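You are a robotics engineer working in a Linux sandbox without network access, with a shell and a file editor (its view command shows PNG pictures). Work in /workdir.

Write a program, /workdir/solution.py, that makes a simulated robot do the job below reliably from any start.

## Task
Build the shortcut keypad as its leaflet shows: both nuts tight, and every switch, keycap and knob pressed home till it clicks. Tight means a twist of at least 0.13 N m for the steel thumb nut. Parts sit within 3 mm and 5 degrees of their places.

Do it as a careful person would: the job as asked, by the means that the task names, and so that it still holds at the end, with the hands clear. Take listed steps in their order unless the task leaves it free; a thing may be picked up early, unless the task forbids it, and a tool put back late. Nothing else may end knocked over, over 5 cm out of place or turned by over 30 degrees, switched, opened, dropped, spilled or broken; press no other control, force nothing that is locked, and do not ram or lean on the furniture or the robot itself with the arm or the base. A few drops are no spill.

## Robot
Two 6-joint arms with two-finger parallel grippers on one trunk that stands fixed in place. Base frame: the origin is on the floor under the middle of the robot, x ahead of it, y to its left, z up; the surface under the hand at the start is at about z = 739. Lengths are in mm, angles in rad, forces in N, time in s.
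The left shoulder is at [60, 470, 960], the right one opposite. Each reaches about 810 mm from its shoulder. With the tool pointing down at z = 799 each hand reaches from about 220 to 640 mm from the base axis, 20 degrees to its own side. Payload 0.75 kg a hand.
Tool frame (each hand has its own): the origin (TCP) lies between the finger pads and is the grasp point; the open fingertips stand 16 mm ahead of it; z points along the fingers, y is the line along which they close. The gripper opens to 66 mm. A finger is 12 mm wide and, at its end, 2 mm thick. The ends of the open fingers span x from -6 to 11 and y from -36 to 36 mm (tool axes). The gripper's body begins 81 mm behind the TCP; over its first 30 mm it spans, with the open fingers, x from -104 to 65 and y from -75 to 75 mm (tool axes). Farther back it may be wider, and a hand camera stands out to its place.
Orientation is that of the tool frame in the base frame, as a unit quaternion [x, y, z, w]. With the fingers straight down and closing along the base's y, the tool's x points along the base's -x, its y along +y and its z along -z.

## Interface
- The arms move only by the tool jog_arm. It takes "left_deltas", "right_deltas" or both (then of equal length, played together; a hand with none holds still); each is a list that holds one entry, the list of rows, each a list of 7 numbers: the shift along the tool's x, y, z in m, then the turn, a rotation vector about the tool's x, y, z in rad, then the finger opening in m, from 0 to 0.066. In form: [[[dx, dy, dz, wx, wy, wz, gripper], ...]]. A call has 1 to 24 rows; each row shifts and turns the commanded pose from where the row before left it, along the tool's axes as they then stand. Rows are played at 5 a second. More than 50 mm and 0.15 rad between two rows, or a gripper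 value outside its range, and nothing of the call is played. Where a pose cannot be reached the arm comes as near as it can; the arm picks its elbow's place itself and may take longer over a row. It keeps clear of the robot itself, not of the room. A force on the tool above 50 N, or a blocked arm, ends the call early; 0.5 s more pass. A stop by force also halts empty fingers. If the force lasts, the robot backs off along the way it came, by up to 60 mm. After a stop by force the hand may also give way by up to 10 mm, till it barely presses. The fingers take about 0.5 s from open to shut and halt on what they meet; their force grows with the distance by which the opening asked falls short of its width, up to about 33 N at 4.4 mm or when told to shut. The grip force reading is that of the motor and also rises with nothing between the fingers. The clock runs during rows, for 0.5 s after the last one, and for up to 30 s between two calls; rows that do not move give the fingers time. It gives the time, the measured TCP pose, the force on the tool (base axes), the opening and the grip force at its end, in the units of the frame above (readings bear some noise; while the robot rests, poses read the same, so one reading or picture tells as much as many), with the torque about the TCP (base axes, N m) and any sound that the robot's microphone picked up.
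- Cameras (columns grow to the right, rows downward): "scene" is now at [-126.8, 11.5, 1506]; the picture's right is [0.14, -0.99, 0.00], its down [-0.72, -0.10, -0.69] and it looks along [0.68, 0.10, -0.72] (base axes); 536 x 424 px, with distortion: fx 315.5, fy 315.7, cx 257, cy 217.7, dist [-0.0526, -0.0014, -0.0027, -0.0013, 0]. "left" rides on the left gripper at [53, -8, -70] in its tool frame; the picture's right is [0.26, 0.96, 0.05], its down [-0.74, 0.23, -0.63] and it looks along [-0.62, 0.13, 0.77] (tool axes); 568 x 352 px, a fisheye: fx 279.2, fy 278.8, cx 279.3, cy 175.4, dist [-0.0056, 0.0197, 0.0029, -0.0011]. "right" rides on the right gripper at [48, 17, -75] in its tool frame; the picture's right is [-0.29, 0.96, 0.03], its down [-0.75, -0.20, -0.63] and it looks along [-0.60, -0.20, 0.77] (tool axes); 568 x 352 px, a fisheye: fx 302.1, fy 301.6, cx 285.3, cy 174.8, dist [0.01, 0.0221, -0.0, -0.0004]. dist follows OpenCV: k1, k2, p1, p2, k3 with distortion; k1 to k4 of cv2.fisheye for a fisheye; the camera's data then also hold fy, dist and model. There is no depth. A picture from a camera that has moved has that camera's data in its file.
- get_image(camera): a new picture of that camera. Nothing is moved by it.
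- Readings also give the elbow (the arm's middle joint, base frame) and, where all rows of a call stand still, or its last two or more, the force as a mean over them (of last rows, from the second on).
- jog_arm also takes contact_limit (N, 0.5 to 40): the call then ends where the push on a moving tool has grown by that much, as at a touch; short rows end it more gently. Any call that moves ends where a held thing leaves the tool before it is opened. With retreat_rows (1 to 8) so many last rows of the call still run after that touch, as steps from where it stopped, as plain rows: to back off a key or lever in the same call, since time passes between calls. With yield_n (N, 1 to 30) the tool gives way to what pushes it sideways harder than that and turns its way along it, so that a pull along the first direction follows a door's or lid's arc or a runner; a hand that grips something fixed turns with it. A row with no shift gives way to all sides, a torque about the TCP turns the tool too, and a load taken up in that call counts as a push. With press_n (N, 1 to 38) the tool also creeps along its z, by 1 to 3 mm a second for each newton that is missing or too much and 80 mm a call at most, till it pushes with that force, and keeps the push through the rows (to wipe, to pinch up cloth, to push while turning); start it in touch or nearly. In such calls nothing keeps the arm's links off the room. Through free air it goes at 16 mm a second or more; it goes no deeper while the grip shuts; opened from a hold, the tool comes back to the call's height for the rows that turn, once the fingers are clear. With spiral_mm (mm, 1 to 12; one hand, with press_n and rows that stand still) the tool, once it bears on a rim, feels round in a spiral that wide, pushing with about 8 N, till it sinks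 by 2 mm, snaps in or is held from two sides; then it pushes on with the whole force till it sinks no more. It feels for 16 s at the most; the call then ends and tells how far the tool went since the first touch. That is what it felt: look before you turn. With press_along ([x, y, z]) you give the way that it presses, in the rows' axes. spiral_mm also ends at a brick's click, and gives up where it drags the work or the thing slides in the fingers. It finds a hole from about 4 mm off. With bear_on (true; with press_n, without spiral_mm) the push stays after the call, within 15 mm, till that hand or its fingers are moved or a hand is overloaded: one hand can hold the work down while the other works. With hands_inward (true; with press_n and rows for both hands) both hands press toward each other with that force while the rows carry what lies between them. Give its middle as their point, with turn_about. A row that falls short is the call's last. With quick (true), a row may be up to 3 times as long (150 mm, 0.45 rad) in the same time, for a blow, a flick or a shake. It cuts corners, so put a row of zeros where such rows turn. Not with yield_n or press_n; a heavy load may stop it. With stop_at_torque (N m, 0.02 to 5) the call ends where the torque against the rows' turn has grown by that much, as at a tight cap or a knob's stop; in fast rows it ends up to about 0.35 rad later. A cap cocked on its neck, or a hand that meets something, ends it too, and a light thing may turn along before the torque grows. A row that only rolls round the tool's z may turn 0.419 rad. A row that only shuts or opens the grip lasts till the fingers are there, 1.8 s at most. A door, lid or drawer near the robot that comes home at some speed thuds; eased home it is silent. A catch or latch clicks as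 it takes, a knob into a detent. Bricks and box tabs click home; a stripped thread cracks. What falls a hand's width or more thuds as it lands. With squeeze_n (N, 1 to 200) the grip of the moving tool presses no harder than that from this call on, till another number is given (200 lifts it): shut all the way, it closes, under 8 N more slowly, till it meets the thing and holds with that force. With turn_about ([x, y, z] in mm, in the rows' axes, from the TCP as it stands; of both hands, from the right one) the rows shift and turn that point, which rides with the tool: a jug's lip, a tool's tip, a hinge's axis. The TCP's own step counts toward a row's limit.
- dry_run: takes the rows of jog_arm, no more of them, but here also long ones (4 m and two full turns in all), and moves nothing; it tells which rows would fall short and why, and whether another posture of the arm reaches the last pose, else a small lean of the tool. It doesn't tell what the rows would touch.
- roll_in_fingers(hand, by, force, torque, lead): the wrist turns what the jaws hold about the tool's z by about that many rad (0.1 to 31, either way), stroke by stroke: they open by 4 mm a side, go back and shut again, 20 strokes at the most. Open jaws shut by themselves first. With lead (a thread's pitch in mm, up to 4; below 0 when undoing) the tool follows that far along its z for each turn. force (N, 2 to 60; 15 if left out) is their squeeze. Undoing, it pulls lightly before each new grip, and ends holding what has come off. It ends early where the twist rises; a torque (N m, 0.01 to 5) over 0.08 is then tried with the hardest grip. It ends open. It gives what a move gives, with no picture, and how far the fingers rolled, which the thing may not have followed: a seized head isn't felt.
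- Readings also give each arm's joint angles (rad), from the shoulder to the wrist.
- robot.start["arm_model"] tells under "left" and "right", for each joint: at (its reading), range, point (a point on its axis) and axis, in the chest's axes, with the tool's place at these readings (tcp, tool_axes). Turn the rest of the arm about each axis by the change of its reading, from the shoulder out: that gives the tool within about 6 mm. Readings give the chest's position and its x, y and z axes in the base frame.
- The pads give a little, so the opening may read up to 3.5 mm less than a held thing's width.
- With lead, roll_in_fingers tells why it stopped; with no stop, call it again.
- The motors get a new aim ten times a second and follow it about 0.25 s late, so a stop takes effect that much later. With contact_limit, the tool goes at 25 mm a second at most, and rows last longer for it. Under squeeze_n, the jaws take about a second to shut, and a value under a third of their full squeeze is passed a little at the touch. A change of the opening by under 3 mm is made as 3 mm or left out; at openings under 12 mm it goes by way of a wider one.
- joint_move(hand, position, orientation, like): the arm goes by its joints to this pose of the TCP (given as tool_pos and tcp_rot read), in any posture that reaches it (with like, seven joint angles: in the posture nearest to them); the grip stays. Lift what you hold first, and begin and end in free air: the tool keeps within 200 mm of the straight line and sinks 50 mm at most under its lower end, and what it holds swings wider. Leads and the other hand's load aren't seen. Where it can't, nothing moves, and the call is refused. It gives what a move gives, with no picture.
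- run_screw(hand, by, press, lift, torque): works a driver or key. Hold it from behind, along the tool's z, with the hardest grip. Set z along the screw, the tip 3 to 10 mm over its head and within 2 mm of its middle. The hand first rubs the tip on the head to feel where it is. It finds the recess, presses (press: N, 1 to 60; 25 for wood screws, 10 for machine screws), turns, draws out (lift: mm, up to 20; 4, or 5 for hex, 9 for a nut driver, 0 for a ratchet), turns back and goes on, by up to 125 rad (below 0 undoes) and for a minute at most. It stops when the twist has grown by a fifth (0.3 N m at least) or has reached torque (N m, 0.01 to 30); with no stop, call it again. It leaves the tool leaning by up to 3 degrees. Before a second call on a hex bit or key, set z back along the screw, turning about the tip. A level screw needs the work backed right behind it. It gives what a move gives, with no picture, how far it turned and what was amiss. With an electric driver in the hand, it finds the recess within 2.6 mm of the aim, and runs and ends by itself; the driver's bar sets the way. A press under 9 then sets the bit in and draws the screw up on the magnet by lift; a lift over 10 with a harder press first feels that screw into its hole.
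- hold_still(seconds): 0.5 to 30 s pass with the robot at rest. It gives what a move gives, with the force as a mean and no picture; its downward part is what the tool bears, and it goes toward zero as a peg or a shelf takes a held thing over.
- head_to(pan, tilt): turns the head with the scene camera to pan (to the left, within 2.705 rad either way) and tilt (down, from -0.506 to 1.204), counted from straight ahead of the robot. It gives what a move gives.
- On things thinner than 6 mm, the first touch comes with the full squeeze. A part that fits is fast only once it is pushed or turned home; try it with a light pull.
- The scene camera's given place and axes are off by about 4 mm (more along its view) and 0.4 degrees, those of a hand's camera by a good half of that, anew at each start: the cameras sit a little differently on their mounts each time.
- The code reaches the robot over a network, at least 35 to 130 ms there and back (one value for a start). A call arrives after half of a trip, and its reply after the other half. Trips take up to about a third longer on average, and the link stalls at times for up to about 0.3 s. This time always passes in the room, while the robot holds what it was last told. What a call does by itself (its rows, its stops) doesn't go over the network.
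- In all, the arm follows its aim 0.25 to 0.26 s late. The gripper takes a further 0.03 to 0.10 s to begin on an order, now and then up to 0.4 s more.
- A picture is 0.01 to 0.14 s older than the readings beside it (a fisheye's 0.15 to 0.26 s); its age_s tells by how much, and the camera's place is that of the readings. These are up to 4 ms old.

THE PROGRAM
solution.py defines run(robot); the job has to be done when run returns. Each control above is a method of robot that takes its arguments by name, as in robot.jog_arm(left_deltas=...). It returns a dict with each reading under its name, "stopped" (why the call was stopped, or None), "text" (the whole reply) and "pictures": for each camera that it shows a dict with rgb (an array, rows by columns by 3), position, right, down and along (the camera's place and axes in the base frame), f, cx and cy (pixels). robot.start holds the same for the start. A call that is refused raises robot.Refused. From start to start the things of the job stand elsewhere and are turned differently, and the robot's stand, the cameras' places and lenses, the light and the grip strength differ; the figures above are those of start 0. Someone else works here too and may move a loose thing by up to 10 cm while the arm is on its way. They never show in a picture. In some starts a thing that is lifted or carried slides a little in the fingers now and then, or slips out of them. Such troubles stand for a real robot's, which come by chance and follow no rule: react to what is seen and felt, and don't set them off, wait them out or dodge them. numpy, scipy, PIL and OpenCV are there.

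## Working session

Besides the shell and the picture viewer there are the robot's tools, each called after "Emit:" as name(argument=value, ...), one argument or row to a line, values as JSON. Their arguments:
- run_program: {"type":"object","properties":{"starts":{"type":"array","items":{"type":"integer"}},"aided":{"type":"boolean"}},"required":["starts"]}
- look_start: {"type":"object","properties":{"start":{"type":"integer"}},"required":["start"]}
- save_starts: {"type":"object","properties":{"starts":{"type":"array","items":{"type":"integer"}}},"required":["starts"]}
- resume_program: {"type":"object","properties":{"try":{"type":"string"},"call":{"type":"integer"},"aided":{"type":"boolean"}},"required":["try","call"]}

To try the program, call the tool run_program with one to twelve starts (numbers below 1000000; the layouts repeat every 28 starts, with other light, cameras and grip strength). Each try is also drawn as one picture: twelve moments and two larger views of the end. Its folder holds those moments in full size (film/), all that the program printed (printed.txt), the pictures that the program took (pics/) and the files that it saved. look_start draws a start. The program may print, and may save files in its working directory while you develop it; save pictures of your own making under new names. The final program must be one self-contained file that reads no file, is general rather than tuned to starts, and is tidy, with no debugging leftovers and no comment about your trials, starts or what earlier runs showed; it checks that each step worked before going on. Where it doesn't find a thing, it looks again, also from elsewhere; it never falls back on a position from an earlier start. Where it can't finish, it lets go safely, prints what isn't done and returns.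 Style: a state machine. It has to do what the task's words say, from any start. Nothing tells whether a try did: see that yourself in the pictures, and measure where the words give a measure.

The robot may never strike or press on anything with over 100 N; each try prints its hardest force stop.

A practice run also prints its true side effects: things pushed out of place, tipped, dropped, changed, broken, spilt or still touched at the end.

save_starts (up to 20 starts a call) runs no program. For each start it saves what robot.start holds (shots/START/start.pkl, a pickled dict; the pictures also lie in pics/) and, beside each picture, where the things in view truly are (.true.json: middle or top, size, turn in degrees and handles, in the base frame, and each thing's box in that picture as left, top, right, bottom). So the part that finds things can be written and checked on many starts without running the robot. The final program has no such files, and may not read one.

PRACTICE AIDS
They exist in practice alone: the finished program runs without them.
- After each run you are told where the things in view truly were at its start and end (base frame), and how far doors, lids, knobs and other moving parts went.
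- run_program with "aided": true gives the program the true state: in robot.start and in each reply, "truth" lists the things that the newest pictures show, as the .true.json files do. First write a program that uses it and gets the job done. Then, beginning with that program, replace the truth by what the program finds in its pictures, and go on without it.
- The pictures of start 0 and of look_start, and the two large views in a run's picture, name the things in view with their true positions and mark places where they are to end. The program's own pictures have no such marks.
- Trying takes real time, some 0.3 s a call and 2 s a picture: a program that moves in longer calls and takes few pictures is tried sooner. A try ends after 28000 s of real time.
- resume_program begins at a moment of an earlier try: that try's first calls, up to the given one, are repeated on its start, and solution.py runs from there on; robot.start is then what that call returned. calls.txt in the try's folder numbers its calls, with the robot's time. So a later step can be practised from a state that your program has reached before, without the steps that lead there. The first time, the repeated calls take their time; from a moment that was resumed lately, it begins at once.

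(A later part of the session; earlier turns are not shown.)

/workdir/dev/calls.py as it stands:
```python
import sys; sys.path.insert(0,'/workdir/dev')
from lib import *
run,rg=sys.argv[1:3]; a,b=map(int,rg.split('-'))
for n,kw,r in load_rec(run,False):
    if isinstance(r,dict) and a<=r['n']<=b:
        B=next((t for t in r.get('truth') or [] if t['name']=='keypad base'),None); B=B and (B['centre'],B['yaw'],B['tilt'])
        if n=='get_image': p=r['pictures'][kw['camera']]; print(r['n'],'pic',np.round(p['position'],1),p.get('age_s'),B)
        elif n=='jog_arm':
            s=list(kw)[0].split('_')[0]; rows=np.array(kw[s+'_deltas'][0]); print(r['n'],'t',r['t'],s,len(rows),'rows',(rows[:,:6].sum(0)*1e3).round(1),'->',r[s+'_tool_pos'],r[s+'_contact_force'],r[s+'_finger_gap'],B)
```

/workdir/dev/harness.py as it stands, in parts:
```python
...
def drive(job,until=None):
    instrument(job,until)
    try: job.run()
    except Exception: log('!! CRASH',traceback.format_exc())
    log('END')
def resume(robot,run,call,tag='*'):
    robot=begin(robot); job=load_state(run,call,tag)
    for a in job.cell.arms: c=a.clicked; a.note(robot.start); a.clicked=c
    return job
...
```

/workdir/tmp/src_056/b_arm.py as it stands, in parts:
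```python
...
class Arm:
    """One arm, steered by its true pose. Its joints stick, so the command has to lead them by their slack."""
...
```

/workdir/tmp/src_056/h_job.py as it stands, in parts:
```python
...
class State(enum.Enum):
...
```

```bash
cd /workdir && cat src/d_parts.py && cat dev/harness.py dev/full.py dev/stress.py dev/mk.sh dev/ed.py
```

```text
# ---------------------------------------------------------------- the kit, at its nominal size

STUDS = np.array([[x, 12.0] for x in (-100, 100)])
SHAFTS = np.array([[x, 16.0] for x in (-36, 36)])
KEYS = np.array([[x, -16.0] for x in range(-72, 73, 24)])
POSTS = np.array([[x, y] for x in (-12.0, 12.0, -84.0, 84.0) for y in (-25, 25)])
FEET, BASE_TOP, PLATE_TOP = 0.9, 14.0, 24.6


def base_shape():
    rounding = ((3.5, 0), (1.3, 0.65), (0, 1.75), (0, 12.25), (1.3, 13.35), (3.5, 14))
    return union(solid(*(oblong(235.6 - inset, 67.6 - inset, z) for inset, z in rounding), step=4),
                 mark(oblong(235.6, 67.6, 12.25), 6), mark(oblong(200, 5.2, 34, y=7), 8).moved(pose(rot([np.pi / 2, 0, 0]))),
                 *(union(cylinder(12, 14, 18, *at, step=5), cylinder(3.4, 18, 29.7, *at, 9, 6)) for at in STUDS),
                 *(cylinder(5.9, 14, 18, *at, 9, 5) for at in POSTS))


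def circuit_board_shape():
    encoder = union(solid(square(10.8, 1.6), square(10.8, 6.2), step=4), cylinder(8.8, 6.2, 9.3, corners=9, step=4),
                    cylinder(4.8, 9.3, 20.9, corners=9, step=3))
    return union(solid(oblong(224, 58.1, 0.4), oblong(224, 58.1, 1.6), step=4), *(encoder.at(*at, 0) for at in SHAFTS),
                 *(mark(circle(3.7, 1.6, *at, 8), 3) for at in (*KEYS, *STUDS)))


def plate_holes():
    return union(*(mark(square(13.8, 5, *at), 3.5) for at in KEYS), *(mark(square(12.8, 5, *at), 3.5) for at in SHAFTS))


def plate_shape():
    return union(solid(oblong(224, 58.1, 0), oblong(224, 58.1, 5), step=5), plate_holes(),
                 *(mark(circle(3.7, 5, *at, 8), 3) for at in STUDS))


def switch_shape():
    return union(cylinder(3.2, 0, 3.4, corners=8), solid(square(12.6, 3.4), square(13.7, 4.4), square(13.7, 7.8), step=1.6),
                 solid(square(15.65, 7.8), square(11.9, 14.3)), solid(square(5.6, 14.3), square(5.6, 17.6)),
                 mark(circle(2.4, 17.6, corners=8)))


def keycap_shape():
    return union(solid(square(18, 0), square(17.6, 3), square(15.45, 9.7)), solid(square(6, -0.05), square(6, 1)))


def nut_shape():
    return union(cylinder(14.85, 0, 9.9, corners=32), cylinder(3.9, -0.05, 9.95, corners=16))


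def knob_shape():
    return union(solid(circle(17.1, 0, corners=32), circle(16.2, 15, corners=32), step=1.5), cylinder(5.5, -0.05, 1))


class Lie:
    """A way for a part to rest: its pose over the level frame under it, and how it can be held then."""

    def __init__(self, kind, tip):
        self.kind, self.tip, self.stands = kind, tip, tip < 1
        points = kind.shape.points @ rot([0, tip, 0]).T
        low, high = points.min(0), points.max(0)
        self.pose = pose(rot([0, tip, 0]), [-(low[0] + high[0]) / 2, 0, -low[2]]) if tip else pose()
        self.shape = kind.shape.moved(self.pose)
        on_side = 0 < tip < 3
        self.symmetry = 1 if on_side else kind.symmetry
        if self.stands:
            self.holds = kind.holds + [hold @ pose(rot_z(np.pi)) for hold in kind.holds if on_side]
        else:
            self.holds = turned(inverse(self.pose) @ pose(position=0.3 * (high - low) * UP), 1 + on_side)
        yaws = [0] if self.symmetry == ROUND else np.arange(0, 2 * np.pi / self.symmetry - 0.01, np.pi / 16)
        self.yaw_ranges = np.array_split(yaws, 1 + on_side * (1 + 2 * self.stands))

    def righted(self):
        """The poses in which the part can be put down, if possible nearer to upright, each with its cost."""
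        rest = [lie for lie in self.kind.lies if lie.tip <= max(0, self.tip - 0.7)][-1]
        tilts = [0] if self.stands or self.kind in COLOURED else spaced(0.4, 0.2)
        return [(2 * abs(tilt), raised(rest.pose @ pose(rot([0, tilt, 0])), 8 * abs(tilt))) for tilt in tilts] + [(2, self.pose)]


class Kind:
    """A kind of part. Rim and home are its heights over the bench where it first meets its seat, and when it is fitted."""

    def __init__(self, name, shape, width, holds, symmetry, places, rim, home, tips=()):
        self.name, self.shape, self.width, self.holds, self.symmetry = name, shape, width, holds, symmetry
        self.places, self.rim, self.home = places, rim, home
        self.height = shape.points[:, 2].max()
        self.lies = [Lie(self, tip) for tip in (0, *tips)]


def holds(height, places=((0, 0),), turns=1):
    return [hold for at in places for hold in turned(pose(position=[*at, height]), turns)]


ROUND = 12
CIRCUIT_BOARD = Kind("circuit board", circuit_board_shape(), 10.8, holds(2.9, SHAFTS, 4), 1, [(0, 0)], 29.7, 18.0)
PLATE = Kind("switch plate", plate_shape(), 58.1, holds(-0.5, [(0, 0), (-30, 0), (30, 0)], 2), 1, [(0, 0)], 29.7, 19.6)
NUT = Kind("thumb nut", nut_shape(), 15.0, holds(3.0, [(-2.8, 0)]), ROUND, STUDS, 29.7, PLATE_TOP, [1.57])
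SWITCH = Kind("switch", switch_shape(), 15.0, holds(9.3), 4, KEYS, 21.2, 17.1, [0.63, 1.36, 1.8, 2.335, np.pi])
SWITCH_FOOT = solid(square(14, 2), square(16, 8))       # it is black, and can hide the colour
KEYCAP = Kind("keycap", keycap_shape(), 18.0, holds(3.0), 4, KEYS, 35.0, 31.1, [0.7, 1.58, 1.87, np.pi])
KNOB = Kind("knob", knob_shape(), 16.6, holds(7.0), ROUND, SHAFTS, 38.5, 26.8, [1.6, np.pi])
BOARDS, SMALL_PARTS, COLOURED = (CIRCUIT_BOARD, PLATE), (NUT, SWITCH, KEYCAP, KNOB), (SWITCH, KEYCAP)


def finger_pair(gap, sections):
    """Two mirrored solids over cross sections (z, x from, x to, y from, y to), y counted from the pad."""
    return union(*(solid(*(oblong(x1 - x0, y1 - y0, z, (x0 + x1) / 2, side * (gap + y0 + y1) / 2)
                           for z, x0, x1, y0, y1 in sections), step=1.5) for side in (-1, 1)))


FINGERTIP = ((-14, -11.4, 14.8, 2.7, 14.3), (15.7, -1.1, 8.8, 0, 1.6))
FINGER_SHANK = ((-62, -28, 25, 6, 36), (-14, -11.4, 14.8, 2.7, 14.3))
FINGER_ROOT = ((-75, -30, 21, 12, 42), (-46, -20, 21, 12, 40), (-34, -15, 18, 12, 33))


def hand_points(opening):
    """Points on the outside of a hand, in the tool's frame."""
    fingers = [finger_pair(opening, sections).points[::every] for sections, every in ((FINGERTIP, 2), (FINGER_SHANK, 8))]
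    body = [oblong(56, 150, -68), oblong(56, 150, -100), oblong(14, 58, -66, 59), oblong(14, 58, -95, 59),
            oblong(24, 44, -100, -92), oblong(24, 44, -140, -92), square(70, -235), oblong(56, 50, -68)]
    return np.vstack(fingers + body)


MODEM_SIZE, MODEM_PLACE = np.array([87.0, 100.0, 60.0]), (415, 45, 0)      # the place is rough, counted from the leaflet
LEAFLET_SLOPE, LEAFLET_FOOT = 1.065, 3.0
LEAFLET_HEIGHT, LEAFLET_DEPTH = 0.71, 0.44         # as the next two, in widths of the leaflet
DRAWING_PLACE, DRAWING_SCALE = np.array([0.3167, 0.105, 0.0]), 0.001247


def leaflet_shape(width):
    """The sheet and its darker pictures, about the middle of its lower edge."""
    slanted = np.array([[-0.146, 0.005, 0], [0.126, -0.054, 0], [0.146, -0.003, 0], [-0.119, 0.054, 0]])
    outlines = (oblong(1, LEAFLET_HEIGHT, 0, y=LEAFLET_HEIGHT / 2), slanted + [-0.321, 0.515, 0],
                slanted * [1, 1.12, 1] + [-0.002, 0.117, 0], slanted * [0.94, 0.82, 1] + [-0.002, 0.543, 0],
                oblong(235.6, 67.6, 0) * DRAWING_SCALE + DRAWING_PLACE)
    return union(*(mark(outline * width, 8) for outline in outlines))


def drawing_shape():
    """The leaflet's drawing of the keypad from above."""
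    return union(mark(oblong(235.6, 67.6, 0), 5), *(mark(square(16.5, 0, *at), 5) for at in KEYS),
                 *(mark(circle(17, 0, *at), 5) for at in SHAFTS))


# ---- dev harness (after rec.py)
import builtins, traceback
OUT=None; ROBOT=None
def log(*a):
    builtins.print(ROBOT.n,'t%.0f'%ROBOT.t,*a,file=OUT,flush=True)
def print(*a): log('!!',*a)
_KINDS={k.name:k for k in BOARDS+SMALL_PARTS}
class _P(pickle.Pickler):
    def persistent_id(s,o):
        if o is ROBOT: return ('robot',)
        if isinstance(o,Kind): return ('kind',o.name)
        if isinstance(o,Lie): return ('lie',o.kind.name,o.kind.lies.index(o))
        if isinstance(o,State): return ('state',o.name)
        if isinstance(o,(Fit,View)): return ('none',)
        if isinstance(o,type) and globals().get(o.__name__) is o and o.__module__==Rec.__module__: return ('g',o.__name__)
        return None
class _U(pickle.Unpickler):
    def persistent_load(s,p): return {'robot':lambda:ROBOT,'kind':lambda:_KINDS[p[1]],'lie':lambda:_KINDS[p[1]].lies[p[2]],'state':lambda:State[p[1]],'none':lambda:None,'g':lambda:globals()[p[1]]}[p[0]]()
import gzip
def save_state(obj,tag=''):
    with gzip.open('dbg/state_%d_%s.pkl'%(ROBOT.n,tag),'wb',1) as f: _P(f).dump(obj)
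def load_state(run,call,tag='*'):
    import glob
    if ROBOT: ROBOT.n=call
    return _U(gzip.open(sorted(glob.glob(f'/workdir/runs/{run}/dbg/state_{call}_{tag}.pkl'),key=os.path.getmtime)[0],'rb')).load()
def begin(robot):
    global OUT,ROBOT
    OUT=open('out.txt','w'); ROBOT=Rec(robot); os.makedirs('dbg',exist_ok=True); return ROBOT
DEG=np.array([1,1,1,57.3,57.3,57.3])
def tru(name,near=None):
    c=[t for t in ROBOT.truth or [] if name in t['name']]
    if near is not None: c=sorted((t for t in c if norm(np.array(t['centre'])-near)<40),key=lambda t:norm(np.array(t['centre'])-near))
    return c[0] if c else None
def true_pose(t): return level([*t['centre'][:2],t['foot_top_z'][0]],np.radians(t['yaw']))
def brief(t): return t and '| %s %d %d z%d yaw%d tilt%d'%(t['name'][:9],*t['centre'][:2],t['foot_top_z'][0]-(tru('keypad base') or t)['foot_top_z'][0],t['yaw'],t['tilt'])
def _wrap(cls,name,after):
    f=getattr(cls,name)
    def g(self,*a,**k):
        r=f(self,*a,**k)
        if ROBOT: after(self,r,*a,**k)
        return r
    setattr(cls,name,g)
def _fit(self,f,view):
    nm='keypad' if self is JOB.keypad else 'tips' if not self.of_kit else 'part' if self is JOB.cell.part else 'board'
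    if f.support>0:
        if JOB.state.name not in ('LOOK_ROUND','SURVEY') and (f.support<0.5 or f.surprise>2.5): log('   fit',nm,'s%.2f v%.2f m%.1f'%(f.support,f.in_view,f.surprise),(f.change*DEG).round(1))
        ROBOT.put('fit',{'n':ROBOT.n,'name':nm,'s':f.support},(view.pixels(apply(f.pose,f.points)).astype(np.float32),f.hits.astype(np.float32)))
_wrap(Thing,'fit',_fit)
def _move(self,r,*t,**k):
    m=self.miss(t[-1],PINCH)
    if JOB.state and norm(m[:3])>4 and JOB.state.name not in ('LOOK_ROUND','SURVEY','FIND') or norm(m[:3])>12: log('   move',self.side,t[-1][:3,3].round(),'miss',m[:3].round(1))
_wrap(Arm,'move',_move)
_wrap(Arm,'settle',lambda s,r,t,point=PINCH,*a,**k:r or log('   unsettled',s.miss(t,point)))
_wrap(Arm,'grip',lambda s,r,o:o==0 and JOB.state.name!='TIGHTEN' and log('   gap',r))
_wrap(Arm,'press',lambda s,r,p,*f:log('   press',f[-1],where(),s.reply[s.side+'_contact_force']))
_wrap(Arm,'roll',lambda s,r,a:s.twist>0.1 and log('   twist q%.2f %.3f gap %.1f'%(s.joints[5],s.twist,s.gap)))
def where():
    j=JOB; k=j.keypad
    return (pose_vector(inverse(k.at(*j.step.place)@j.target)@j.thing.pose)*DEG/[1,1,k.scale,1,1,1]).round(1)
def _work(self,r,arm,held=None,k=1):
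    if held:
        j=JOB; t=tru({'switch':'key switch'}.get(j.step.kind.name,j.step.kind.name),held.pose[:3,3])
        log('  at',where(),*([(apply(inverse(j.keypad.at(*s)),held.at(*s)[:3,3])/held.scale).round(1) for s in STUDS] if j.step.kind in BOARDS else []),brief(t))
_wrap(Cell,'look_at_work',_work)
def desc(s): return '%s %.2f tip%.1f %s col%d %.2f'%(s.best.lie.kind.name,s.best.score,s.best.lie.tip,(s.position-[0,0,JOB.room.bench]).round(1),s.best.unlike.argmin()+1,s.doubt)
_wrap(Cell,'inspect',lambda c,s,*a:log('  inspect',desc(s)))
def instrument(job,until=None):
    global JOB
    JOB=job
    for st in State:
        def make(f,st):
            def g(self):
                if st.name in ('CHOOSE','PLAN','CARRY','SEAT','THREAD','START_THREAD','TIGHTEN','PUSH_HOME','PRESS','SLIDE','RECOVER','SURVEY','SET_DOWN','CHECK','SWEEP'): save_state(self,st.name)
                u=until and until(self)
                if isinstance(u,State): return u
                if u or os.path.exists('/workdir/STOP'): return None
                if st.name not in ('CHOOSE','PLAN','TICK_OFF'): log(st.name,self.step,'cpu%.0f'%time.process_time())
                try: r=f(self)
                finally:
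                    if st.name=='CHECK': log('  sits',(pose_vector(inverse(self.keypad.at(*self.step.place))@self.thing.pose)*DEG/[1,1,self.keypad.scale,1,1,1]).round(1),brief(tru(self.step.kind.name.replace('switch','key switch') if self.step.kind is SWITCH else self.step.kind.name,self.thing.pose[:3,3])))
                if st.name=='PLAN' and r==State.PICK:
                    P=self.thing.pose@self.grasp
                    log('PLAN',self.arm.side,'direct' if self.direct else 'via %s'%self.target[:2,3].round(),'lean %.2f'%np.arcsin(-P[2,0]),'at',P[:3,3].round(),'hind %.2f'%self.room.hindrance(P,hand_points(opening_for(self.step.kind))))
                if st.name=='SURVEY':
                    L=self.loose_parts(); log(' parts',len(L),'of',len(self.cell.sightings),'missing',[str(s) for s in self.steps if s.kind in SMALL_PARTS and s not in L],'worst %.2f'%max([0]+[v.unlike(s) for s,v in L.items()]),'scale %.3f'%self.keypad.scale)
                if st.name=='TICK_OFF' and self.step.setbacks>0.6: log('!! done',self.step,self.step.setbacks)
                if st.name=='MAKE_ROOM': log(' keypad',self.keypad.pose[:2,3].round(),'->',self.goal[:2,3].round())
                return r
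            return g
        setattr(Job,st.name.lower(),make(getattr(Job,st.name.lower()),st))
def drive(job,until=None):
    instrument(job,until)
    try: job.run()
    except Exception: log('!! CRASH',traceback.format_exc())
    log('END')
def resume(robot,run,call,tag='*'):
    robot=begin(robot); job=load_state(run,call,tag)
    for a in job.cell.arms: c=a.clicked; a.note(robot.start); a.clicked=c
    return job
Arm.clicked=False
Thing.last_seen=None; Step.pushes=0
Step.others=None


SKIPPED=[]
def until(j):
    if j.state is State.CHOOSE and j.step.setbacks>=j.PATIENCE and j.step in j.steps:
        if j.step.kind in BOARDS or len(SKIPPED)>=3: return True
        SKIPPED.append(j.step); log('!! SKIP',j.step); j.steps.remove(j.step)
        if j.step.kind is SWITCH: j.steps=[s for s in j.steps if not (s.kind is KEYCAP and s.number==j.step.number)]
        j.step=j.steps[0] if j.steps else j.step
        return State.CHOOSE
def run(robot):
    drive(Job(begin(robot)), until)
import random
_until=until
def until(j):
    global RNG
    if 'RNG' not in globals(): RNG=random.Random(os.getcwd())
    if j.state is State.CARRY and j.step.kind in SMALL_PARTS and j.step.setbacks<2 and not getattr(j.step,'dropped',0) and RNG.random()<0.4:
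        j.step.dropped=1; T=j.seat_pose(j.step.kind.rim+RNG.uniform(15,45)); d=(j.arm.tool-T)[:3,3]*[1,1,0]
        j.cell.travel(j.arm,shifted(T,unit(d)*min(norm(d),max(0,RNG.uniform(-20,110)))))
        j.arm.grip(j.arm.gap+8); j.arm.grip(0)
        raise Trouble('## DROP')
    return _until(j)
#!/bin/bash
cd /workdir; cat src/*.py dev/rec.py dev/harness.py "$@" > solution.py; python3 -m py_compile solution.py
def sub(p,*pairs):
    import glob
    p=glob.glob('/workdir/src/'+p+'*')[0] if '/' not in p else p
    s=open(p).read()
    for a,b in zip(pairs[::2],pairs[1::2]):
        assert a in s,(p,a); s=s.replace(a,b)
    open(p,'w').write(s)
def block(p,start,end,new):
    import glob
    p=glob.glob('/workdir/src/'+p+'*')[0]
    s=open(p).read(); a=s.index(start); b=s.index(end,a+1); open(p,'w').write(s[:a]+new+s[b:])
```

```bash
cd /workdir && cat dev/drops.py; python3 dev/drops.py 05 | tail -40; cat dev/ex13.py; cat dev/w.sh; df -h /workdir | tail -1
```

```text
import sys,glob,re; sys.path.insert(0,'/workdir/dev')
from lib import *
for f in sorted(g for a in sys.argv[1:] for g in glob.glob('/workdir/runs/%s*/out.txt'%a)):
    run=f.split('/')[-2]; L=open(f).read().split('\n'); ev=[]; st=''; plan=''
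    for l in L:
        w=l.split()
        if len(w)>2 and w[2].isupper() and w[2]!='PLAN': st=w[2]
        if len(w)>2 and w[2]=='PLAN': plan=re.search(r'lean \S+',l).group(0)
        m=re.match(r'(\d+) t\d+ !! (.*?): .*(left the tool|has slipped)',l)
        if m and st not in('TIGHTEN',): ev.append((int(m.group(1)),m.group(2),st,plan))
    if not ev: continue
    C={r['n']:(n,kw,r) for n,kw,r in load_rec(run,False) if isinstance(r,dict)}
    for n,name,st,plan in ev:
        k=max(m for m in C if m<=n and C[m][0]=='jog_arm'); side='left' if 'left_deltas' in C[k][1] else 'right'; p=np.array(C[k][2][side+'_tool_pos'])
        key={'sw':'key switch','ke':'keycap','kn':'knob','th':'nut','ci':'circuit'}[name[:2]] if 'plate' not in name else 'plate'
        held=None; tl=[]
        for m in range(n-6,n):
            r=C.get(m,[0,0,{}])[2]
            if side+'_tool_pos' in r:
                for t in r.get('truth') or []:
                    if key in t['name'] and np.linalg.norm(np.subtract(t['centre'],r[side+'_tool_pos']))<32: held=t['name']; tl.append(t['tilt'])
        end=[t for m in range(n+2,n+60) if m in C for t in C[m][2].get('truth') or [] if t['name']==held]
        d=min([np.linalg.norm(t['centre'][:2]-p[:2]) for t in end[:2]] or [-1])
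        print(run,n,name,st,plan,'z%.0f'%p[2],'tilts',tl[-4:],'flew %.0f'%d,'end tilt',end and end[0]['tilt'])
051_start51 552 switch 3 CARRY lean 0.00 z815 tilts [0, 0, 0, 0] flew 120 end tilt 101
051_start53 298 keycap 2 SET_DOWN lean 0.50 z770 tilts [0, 0, 0, 1] flew -1 end tilt []
051_start53 1010 switch 3 CARRY lean -0.20 z819 tilts [] flew -1 end tilt []
051_start56 834 thumb nut 2 RECOVER lean -0.00 z778 tilts [0, 0, 0, 0] flew 24 end tilt 0
052_start53 604 switch 7 PICK lean -0.50 z782 tilts [0, 0, 0] flew 49 end tilt 101
056_start65 519 switch 1 SET_DOWN lean -0.30 z808 tilts [0, 0, 30, 5] flew 420 end tilt 134
056_start84 980 switch 5 CARRY lean -0.20 z821 tilts [0, 0, 0, 0] flew 113 end tilt 101
056_start96 724 switch 2 SET_DOWN lean -0.70 z810 tilts [123, 123, 123, 123] flew 141 end tilt 76
def until(j):
    if j.state is State.PRESS: j.cell.look_at_work(j.arm,j.thing)
    return j.step.setbacks>=2.5 or j.step.number>=3
def run(robot):
    j=resume(robot,'048_start49',656,'PRESS'); j.state=State.ROCK; drive(j,until)
#!/bin/bash
# w.sh run from to [grep -v]
awk -v a=$2 -v b=$3 '$1>=a && $1<=b' /workdir/runs/$1/out.txt | sed 's/  */ /g; s/ cpu[0-9]*//; s/\[ /[/g; s/ t[0-9]* / /' | grep -v "${4:-CARRY\|PICK\|move }" | cut -c1-120
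/dev/vda        252G   19G   63G  24% /
```

```bash
cd /workdir && bash dev/w.sh 056_start65 495 530 XXX; ls runs/056_start65/dbg | grep state_5[01]; bash dev/w.sh 056_start84 960 990 XXX;  ls runs/056_start84/dbg | grep state_9[67]; bash dev/w.sh 051_start51 535 556 XXX;  ls runs/051_start51/dbg | grep state_5[345]; python3 dev/calls.py 056_start84 974-981
```

```text
499 inspect switch 0.77 tip0.0 [423.1 353.6 6.9] col1 0.18
499 PLAN left via [396. -45.] lean -0.30 at [424. 359. 767.] hind 0.35
499 PICK switch 1
513 unsettled [0.48 -0.78 0.58 -0. ]
514 gap 13.3
516 at [58. -102.6 -757.4 1.5 0.3 -157.3] | blue key 416 355 z31 yaw-9 tilt0
516 SET_DOWN switch 1
519 >> heard: thud, thud | stopped in row 4 (left hand): the held thing left the tool; the commanded pose is now the mea
519 !! switch 1: the left arm was stopped: stopped in row 4 (left hand): the held thing left the tool; the commanded pos
519 RECOVER switch 1
520 >> heard: thud
521 move left [391. -40. 822.] miss [-0.9 2.6 -6.7]
525 move left [434. 37. 908.] miss [-1.7 2. -13. ]
527 move left [320. 440. 900.] miss [2.8 -0. 4.2]
state_516_SET_DOWN.pkl
state_519_RECOVER.pkl
961 CHECK switch 4
961 sits [-0. -0.7 17.1 -0.2 -0.7 0.4] | red key s 398 -7 z18 yaw-90 tilt0
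961 FIND switch 5
967 inspect switch 0.78 tip0.0 [435.1 311.8 -0.1] col5 0.33
967 PLAN left direct lean -0.20 at [430. 312. 761.] hind 0.00
967 PICK switch 5
977 gap 13.8
979 at [342.8 -25.6 23.8 0.1 0.2 85.6] | green key 428 313 z23 yaw-95 tilt0
979 CARRY switch 5
980 >> stopped in row 5 (left hand): the held thing left the tool; the commanded pose is now the measured one
980 !! switch 5: the left arm was stopped: stopped in row 5 (left hand): the held thing left the tool; the commanded pos
980 RECOVER switch 5
state_961_CHECK.pkl
state_961_CHOOSE.pkl
state_967_PLAN.pkl
state_979_CARRY.pkl
536 inspect switch 0.73 tip0.0 [553.4 359.1 -1.6] col3 0.46
536 PLAN left direct lean 0.00 at [553. 355. 750.] hind 0.00
536 PICK switch 3
538 move left [553. 355. 795.] miss [5.3 -1.4 2.4]
549 gap 12.6
551 at [113.6 303.2 25.3 -0.4 -0.8 -89.9] | yellow ke 565 349 z26 yaw-6 tilt0
551 CARRY switch 3
552 >> stopped in row 19 (left hand): the held thing left the tool; the commanded pose is now the measured one
552 !! switch 3: the left arm was stopped: stopped in row 19 (left hand): the held thing left the tool; the commanded po
552 RECOVER switch 3
state_536_PLAN.pkl
state_551_CARRY.pkl
state_552_RECOVER.pkl
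974 pic [458.8 329.6 836.7] 0.172 ([414.0, -7.0, 753.0], -91.0, 0)
975 t 1650.2 left 2 rows [ 2.   1.9 -0.7  2.   5.1  5.8] -> [424.6, 316.8, 760.9] [-4.0, 2.2, 1.7] 27.6 ([414.0, -7.0, 753.0], -91.0, 0)
976 t 1651.2 left 2 rows [ 5.   1.6 -5.7 -6.8 20.7  0.2] -> [424.8, 317.1, 760.9] [-4.9, 1.7, 0.2] 27.6 ([414.0, -7.0, 753.0], -91.0, 0)
977 t 1652.2 left 1 rows [0. 0. 0. 0. 0. 0.] -> [425.1, 317.3, 760.7] [-3.9, 1.9, -0.1] 13.8 ([414.0, -7.0, 753.0], -91.0, 0)
978 t 1653.9 left 5 rows [  8.8   1.9 -31.7  -7.3  12.    0.4] -> [425.1, 317.2, 783.9] [-1.9, -0.3, -7.1] 13.8 ([414.0, -7.0, 753.0], -91.0, 0)
979 pic [459.3 329.5 858.6] 0.156 ([414.0, -7.0, 753.0], -91.0, 0)
980 t 1656.2 left 21 rows [ -116.9    53.3   -22.4    47.   -130.8 -2272.7] -> [423.8, 298.9, 820.8] [2.7, -0.8, -0.3] 0.0 ([414.0, -7.0, 753.0], -91.0, 0)
981 t 1657.3 left 1 rows [0. 0. 0. 0. 0. 0.] -> [423.8, 298.9, 820.8] [2.4, -2.3, 0.0] 6.0 ([414.0, -7.0, 753.0], -91.0, 0)
```

```bash
cd /workdir && cat > dev/ex22.py <<'E'
SQ=[200]
_jog=Arm.jog
def jog(self,rows,partner_rows=None,squeeze=None): return _jog(self,rows,partner_rows,squeeze or SQ[0])
Arm.jog=jog
def until(j):
    return j.state in (State.SEAT,State.CHOOSE)
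def run(robot):
    s=os.getcwd().split('start')[-1].split('_')[0]
    run,call,tag={'84':('056_start84',979,'CARRY'),'65':('056_start65',516,'SET_DOWN')}[s[:2]]
    j=resume(robot,run,call,tag); SQ[0]=5; drive(j,until)
E
bash dev/mk.sh dev/ex22.py; head -3 runs/056_start65/calls.txt; sed -n 515,520p runs/056_start65/calls.txt
```

```text
1 3.1 s jog_arm
2 5.7 s jog_arm
3 7.0 s head_to
515 859.0 s jog_arm
516 859.2 s get_image
517 864.1 s jog_arm
518 869.0 s jog_arm
519 870.7 s jog_arm
520 872.3 s jog_arm
```

Emit:
resume_program(
  try="056_start65",
  call=516,
  aided=true,
)

```text
start 65: the program ran to its end; ended at 897 s after 17 calls; force stops 0; side effects: none; picture: runs/057_start65/film.png
truly, at the start (base frame, mm): keypad base middle [474.0, 52.0, 751.0], turned 91.0 degrees; keypad circuit board middle [282.0, 250.0, 756.0], turned -92.0 degrees; switch plate middle [339.0, -83.0, 749.0], turned -73.0 degrees; steel thumb nut middle [371.0, 158.0, 742.0], turned 155.0 degrees; steel thumb nut middle [483.0, -131.0, 742.0], turned 83.0 degrees; blue key switch middle [418.0, 355.0, 752.0], turned -9.0 degrees; orange key switch middle [479.0, 200.0, 746.0], turned 19.0 degrees; yellow key switch middle [447.0, 198.0, 746.0], turned 23.0 degrees; pink key switch middle [291.0, 372.0, 746.0], turned -170.0 degrees; red key switch middle [390.0, 100.0, 746.0], turned -83.0 degrees; white key switch middle [352.0, 264.0, 746.0], turned -72.0 degrees; blue keycap middle [438.0, -112.0, 742.0], turned -113.0 degrees; orange keycap middle [337.0, -217.0, 742.0], turned 6.0 degrees; yellow keycap middle [408.0, 62.0, 742.0], turned -135.0 degrees; green keycap middle [542.0, 83.0, 742.0], turned 103.0 degrees; pink keycap middle [540.0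, -142.0, 742.0], turned -77.0 degrees
truly, at the end (base frame, mm): keypad base middle [466.0, 24.0, 751.0], turned 89.0 degrees; keypad circuit board middle [466.0, 24.0, 765.0], turned 89.0 degrees; switch plate middle [465.0, 24.0, 759.0], turned 89.0 degrees; steel thumb nut middle [456.0, 117.0, 766.0], turned -49.0 degrees; steel thumb nut middle [453.0, -69.0, 766.0], turned -88.0 degrees; blue key switch middle [377.0, -125.0, 744.0], turned -7.0 degrees; orange key switch middle [479.0, 200.0, 746.0], turned 19.0 degrees; yellow key switch middle [447.0, 198.0, 746.0], turned 23.0 degrees; green key switch middle [573.0, 353.0, 746.0], turned -147.0 degrees; pink key switch middle [291.0, 372.0, 746.0], turned -170.0 degrees; red key switch middle [390.0, 100.0, 746.0], turned -83.0 degrees; white key switch middle [352.0, 264.0, 746.0], turned -72.0 degrees; blue keycap middle [388.0, -404.0, 742.0], turned 180.0 degrees; orange keycap middle [337.0, -217.0, 742.0], turned 6.0 degrees; yellow keycap middle [408.0, 62.0, 742.0], turned -135.0 degrees; green keycap middle [542.0, 83.0, 742.0], turned 103.0 degrees
```

```bash
cd /workdir && bash dev/w.sh 057_start65 495 560 XXX; python3 dev/calls.py 057_start65 517-526; python3 dev/calls.py 056_start65 517-520
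```

```text
516 SET_DOWN switch 1
519 >> stopped in row 4 (left hand): the held thing left the tool; the commanded pose is now the measured one
519 !! switch 1: the left arm was stopped: stopped in row 4 (left hand): the held thing left the tool; the commanded pos
519 RECOVER switch 1
521 move left [390. -39. 823.] miss [-0.5 1.2 -4.3]
525 move left [434. 37. 908.] miss [-0.6 0.7 -9. ]
533 inspect keycap -0.66 tip0.0 [404.9 -36.8 5.9] col3 3.28
533 END
517 t 864.1 left 21 rows [  59.6 -125.7   27.2  -50.2 -105.  2339.5] -> [403.4, 180.7, 821.8] [-6.6, 5.3, 2.0] 14.0 ([466.0, 24.0, 751.0], 89.0, 0)
518 t 868.9 left 21 rows [-132.4   66.8   29.2  -67.1  115.5 2525.5] -> [391.1, -17.9, 819.9] [-7.1, 12.6, 1.3] 14.0 ([466.0, 24.0, 751.0], 89.0, 0)
519 t 870.9 left 8 rows [-11.4  17.4  51.6  13.8   4.  238.7] -> [388.9, -34.3, 794.7] [2.5, -4.0, 0.5] 0.0 ([466.0, 24.0, 751.0], 89.0, 0)
520 t 872.4 left 1 rows [0. 0. 0. 0. 0. 0.] -> [389.0, -34.3, 794.7] [2.9, -4.7, 0.7] 6.0 ([466.0, 24.0, 751.0], 89.0, 0)
521 t 874.2 left 6 rows [ 20.3   3.3 -49.5 -22.3  39.1  -5.8] -> [389.5, -35.4, 825.3] [-0.4, 0.5, -5.3] 6.0 ([466.0, 24.0, 751.0], 89.0, 0)
522 t 875.2 right 1 rows [0. 0. 0. 0. 0. 0.] -> [319.0, -438.7, 901.8] [-1.3, 0.5, 0.1] 6.0 ([466.0, 24.0, 751.0], 89.0, 0)
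523 t 876.3 right 2 rows [-1.3  0.2 -2.5 -1.1 -9.6 -0.2] -> [319.0, -438.8, 901.8] [-2.7, 0.0, -1.8] 6.0 ([466.0, 24.0, 751.0], 89.0, 0)
524 t 881.2 left 21 rows [   68.    -11.1   -73.8   141.9   -17.8 -2707.3] -> [431.6, 37.3, 910.4] [-3.9, 5.2, -3.9] 66.0 ([466.0, 24.0, 751.0], 89.0, 0)
525 t 882.4 left 3 rows [   3.     3.8    4.6    4.2   25.1 -139.6] -> [433.2, 41.6, 915.6] [-7.8, 8.8, -3.5] 66.0 ([466.0, 24.0, 751.0], 89.0, 0)
526 pic [386.   77.4 983.8] 0.178 ([466.0, 24.0, 751.0], 89.0, 0)
517 t 864.1 left 21 rows [  59.2 -125.5   27.1  -48.1 -104.3 2339.7] -> [402.4, 181.1, 821.5] [-6.9, 5.5, 1.8] 13.3 ([466.0, 24.0, 751.0], 89.0, 0)
518 t 869.0 left 21 rows [-132.4   66.9   29.3  -66.5  114.9 2525.5] -> [391.3, -17.6, 820.0] [-7.0, 13.4, 3.2] 13.3 ([466.0, 24.0, 751.0], 89.0, 0)
519 t 870.7 left 8 rows [-11.4  17.6  51.6  13.8   3.8 238.7] -> [389.9, -35.3, 808.1] [-0.2, 1.0, 0.2] 0.0 ([466.0, 24.0, 751.0], 89.0, 0)
520 t 872.3 left 1 rows [0. 0. 0. 0. 0. 0.] -> [389.9, -35.3, 808.1] [0.5, -0.7, 0.0] 6.0 ([466.0, 24.0, 751.0], 89.0, 0)
```

```bash
cd /workdir && sed -i 's/SQ\[0\]=5/SQ[0]=2/' dev/ex22.py && bash dev/mk.sh dev/ex22.py
```

```text
(no output)
```

Emit:
resume_program(
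  try="056_start65",
  call=516,
  aided=true,
)

```text
start 65: the program ran to its end; ended at 902 s after 18 calls; force stops 0; side effects: none; picture: runs/058_start65/film.png
truly, at the start (base frame, mm): keypad base middle [474.0, 52.0, 751.0], turned 91.0 degrees; keypad circuit board middle [282.0, 250.0, 756.0], turned -92.0 degrees; switch plate middle [339.0, -83.0, 749.0], turned -73.0 degrees; steel thumb nut middle [371.0, 158.0, 742.0], turned 155.0 degrees; steel thumb nut middle [483.0, -131.0, 742.0], turned 83.0 degrees; blue key switch middle [418.0, 355.0, 752.0], turned -9.0 degrees; orange key switch middle [479.0, 200.0, 746.0], turned 19.0 degrees; yellow key switch middle [447.0, 198.0, 746.0], turned 23.0 degrees; pink key switch middle [291.0, 372.0, 746.0], turned -170.0 degrees; red key switch middle [390.0, 100.0, 746.0], turned -83.0 degrees; white key switch middle [352.0, 264.0, 746.0], turned -72.0 degrees; blue keycap middle [438.0, -112.0, 742.0], turned -113.0 degrees; orange keycap middle [337.0, -217.0, 742.0], turned 6.0 degrees; yellow keycap middle [408.0, 62.0, 742.0], turned -135.0 degrees; green keycap middle [542.0, 83.0, 742.0], turned 103.0 degrees; pink keycap middle [540.0, -142.0, 742.0], turned -77.0 degrees
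truly, at the end (base frame, mm): keypad base middle [466.0, 24.0, 751.0], turned 89.0 degrees; keypad circuit board middle [466.0, 24.0, 765.0], turned 89.0 degrees; switch plate middle [465.0, 24.0, 759.0], turned 89.0 degrees; steel thumb nut middle [453.0, -69.0, 766.0], turned -88.0 degrees; blue key switch middle [392.0, -43.0, 746.0], turned 60.0 degrees; yellow key switch middle [447.0, 198.0, 746.0], turned 23.0 degrees; pink key switch middle [291.0, 372.0, 746.0], turned -170.0 degrees; red key switch middle [390.0, 100.0, 746.0], turned -83.0 degrees; white key switch middle [352.0, 264.0, 746.0], turned -72.0 degrees; blue keycap middle [388.0, -404.0, 742.0], turned 180.0 degrees; orange keycap middle [337.0, -217.0, 742.0], turned 6.0 degrees; yellow keycap middle [408.0, 62.0, 742.0], turned -135.0 degrees; green keycap middle [542.0, 83.0, 742.0], turned 103.0 degrees; white keycap middle [550.0, -28.0, 742.0], turned 138.0 degrees; black knob middle [266.0, -83.0, 745.0], turned -35.0 degrees; black knob middle [482.0, -279.0, 745.0], turned -36.0 degrees
```

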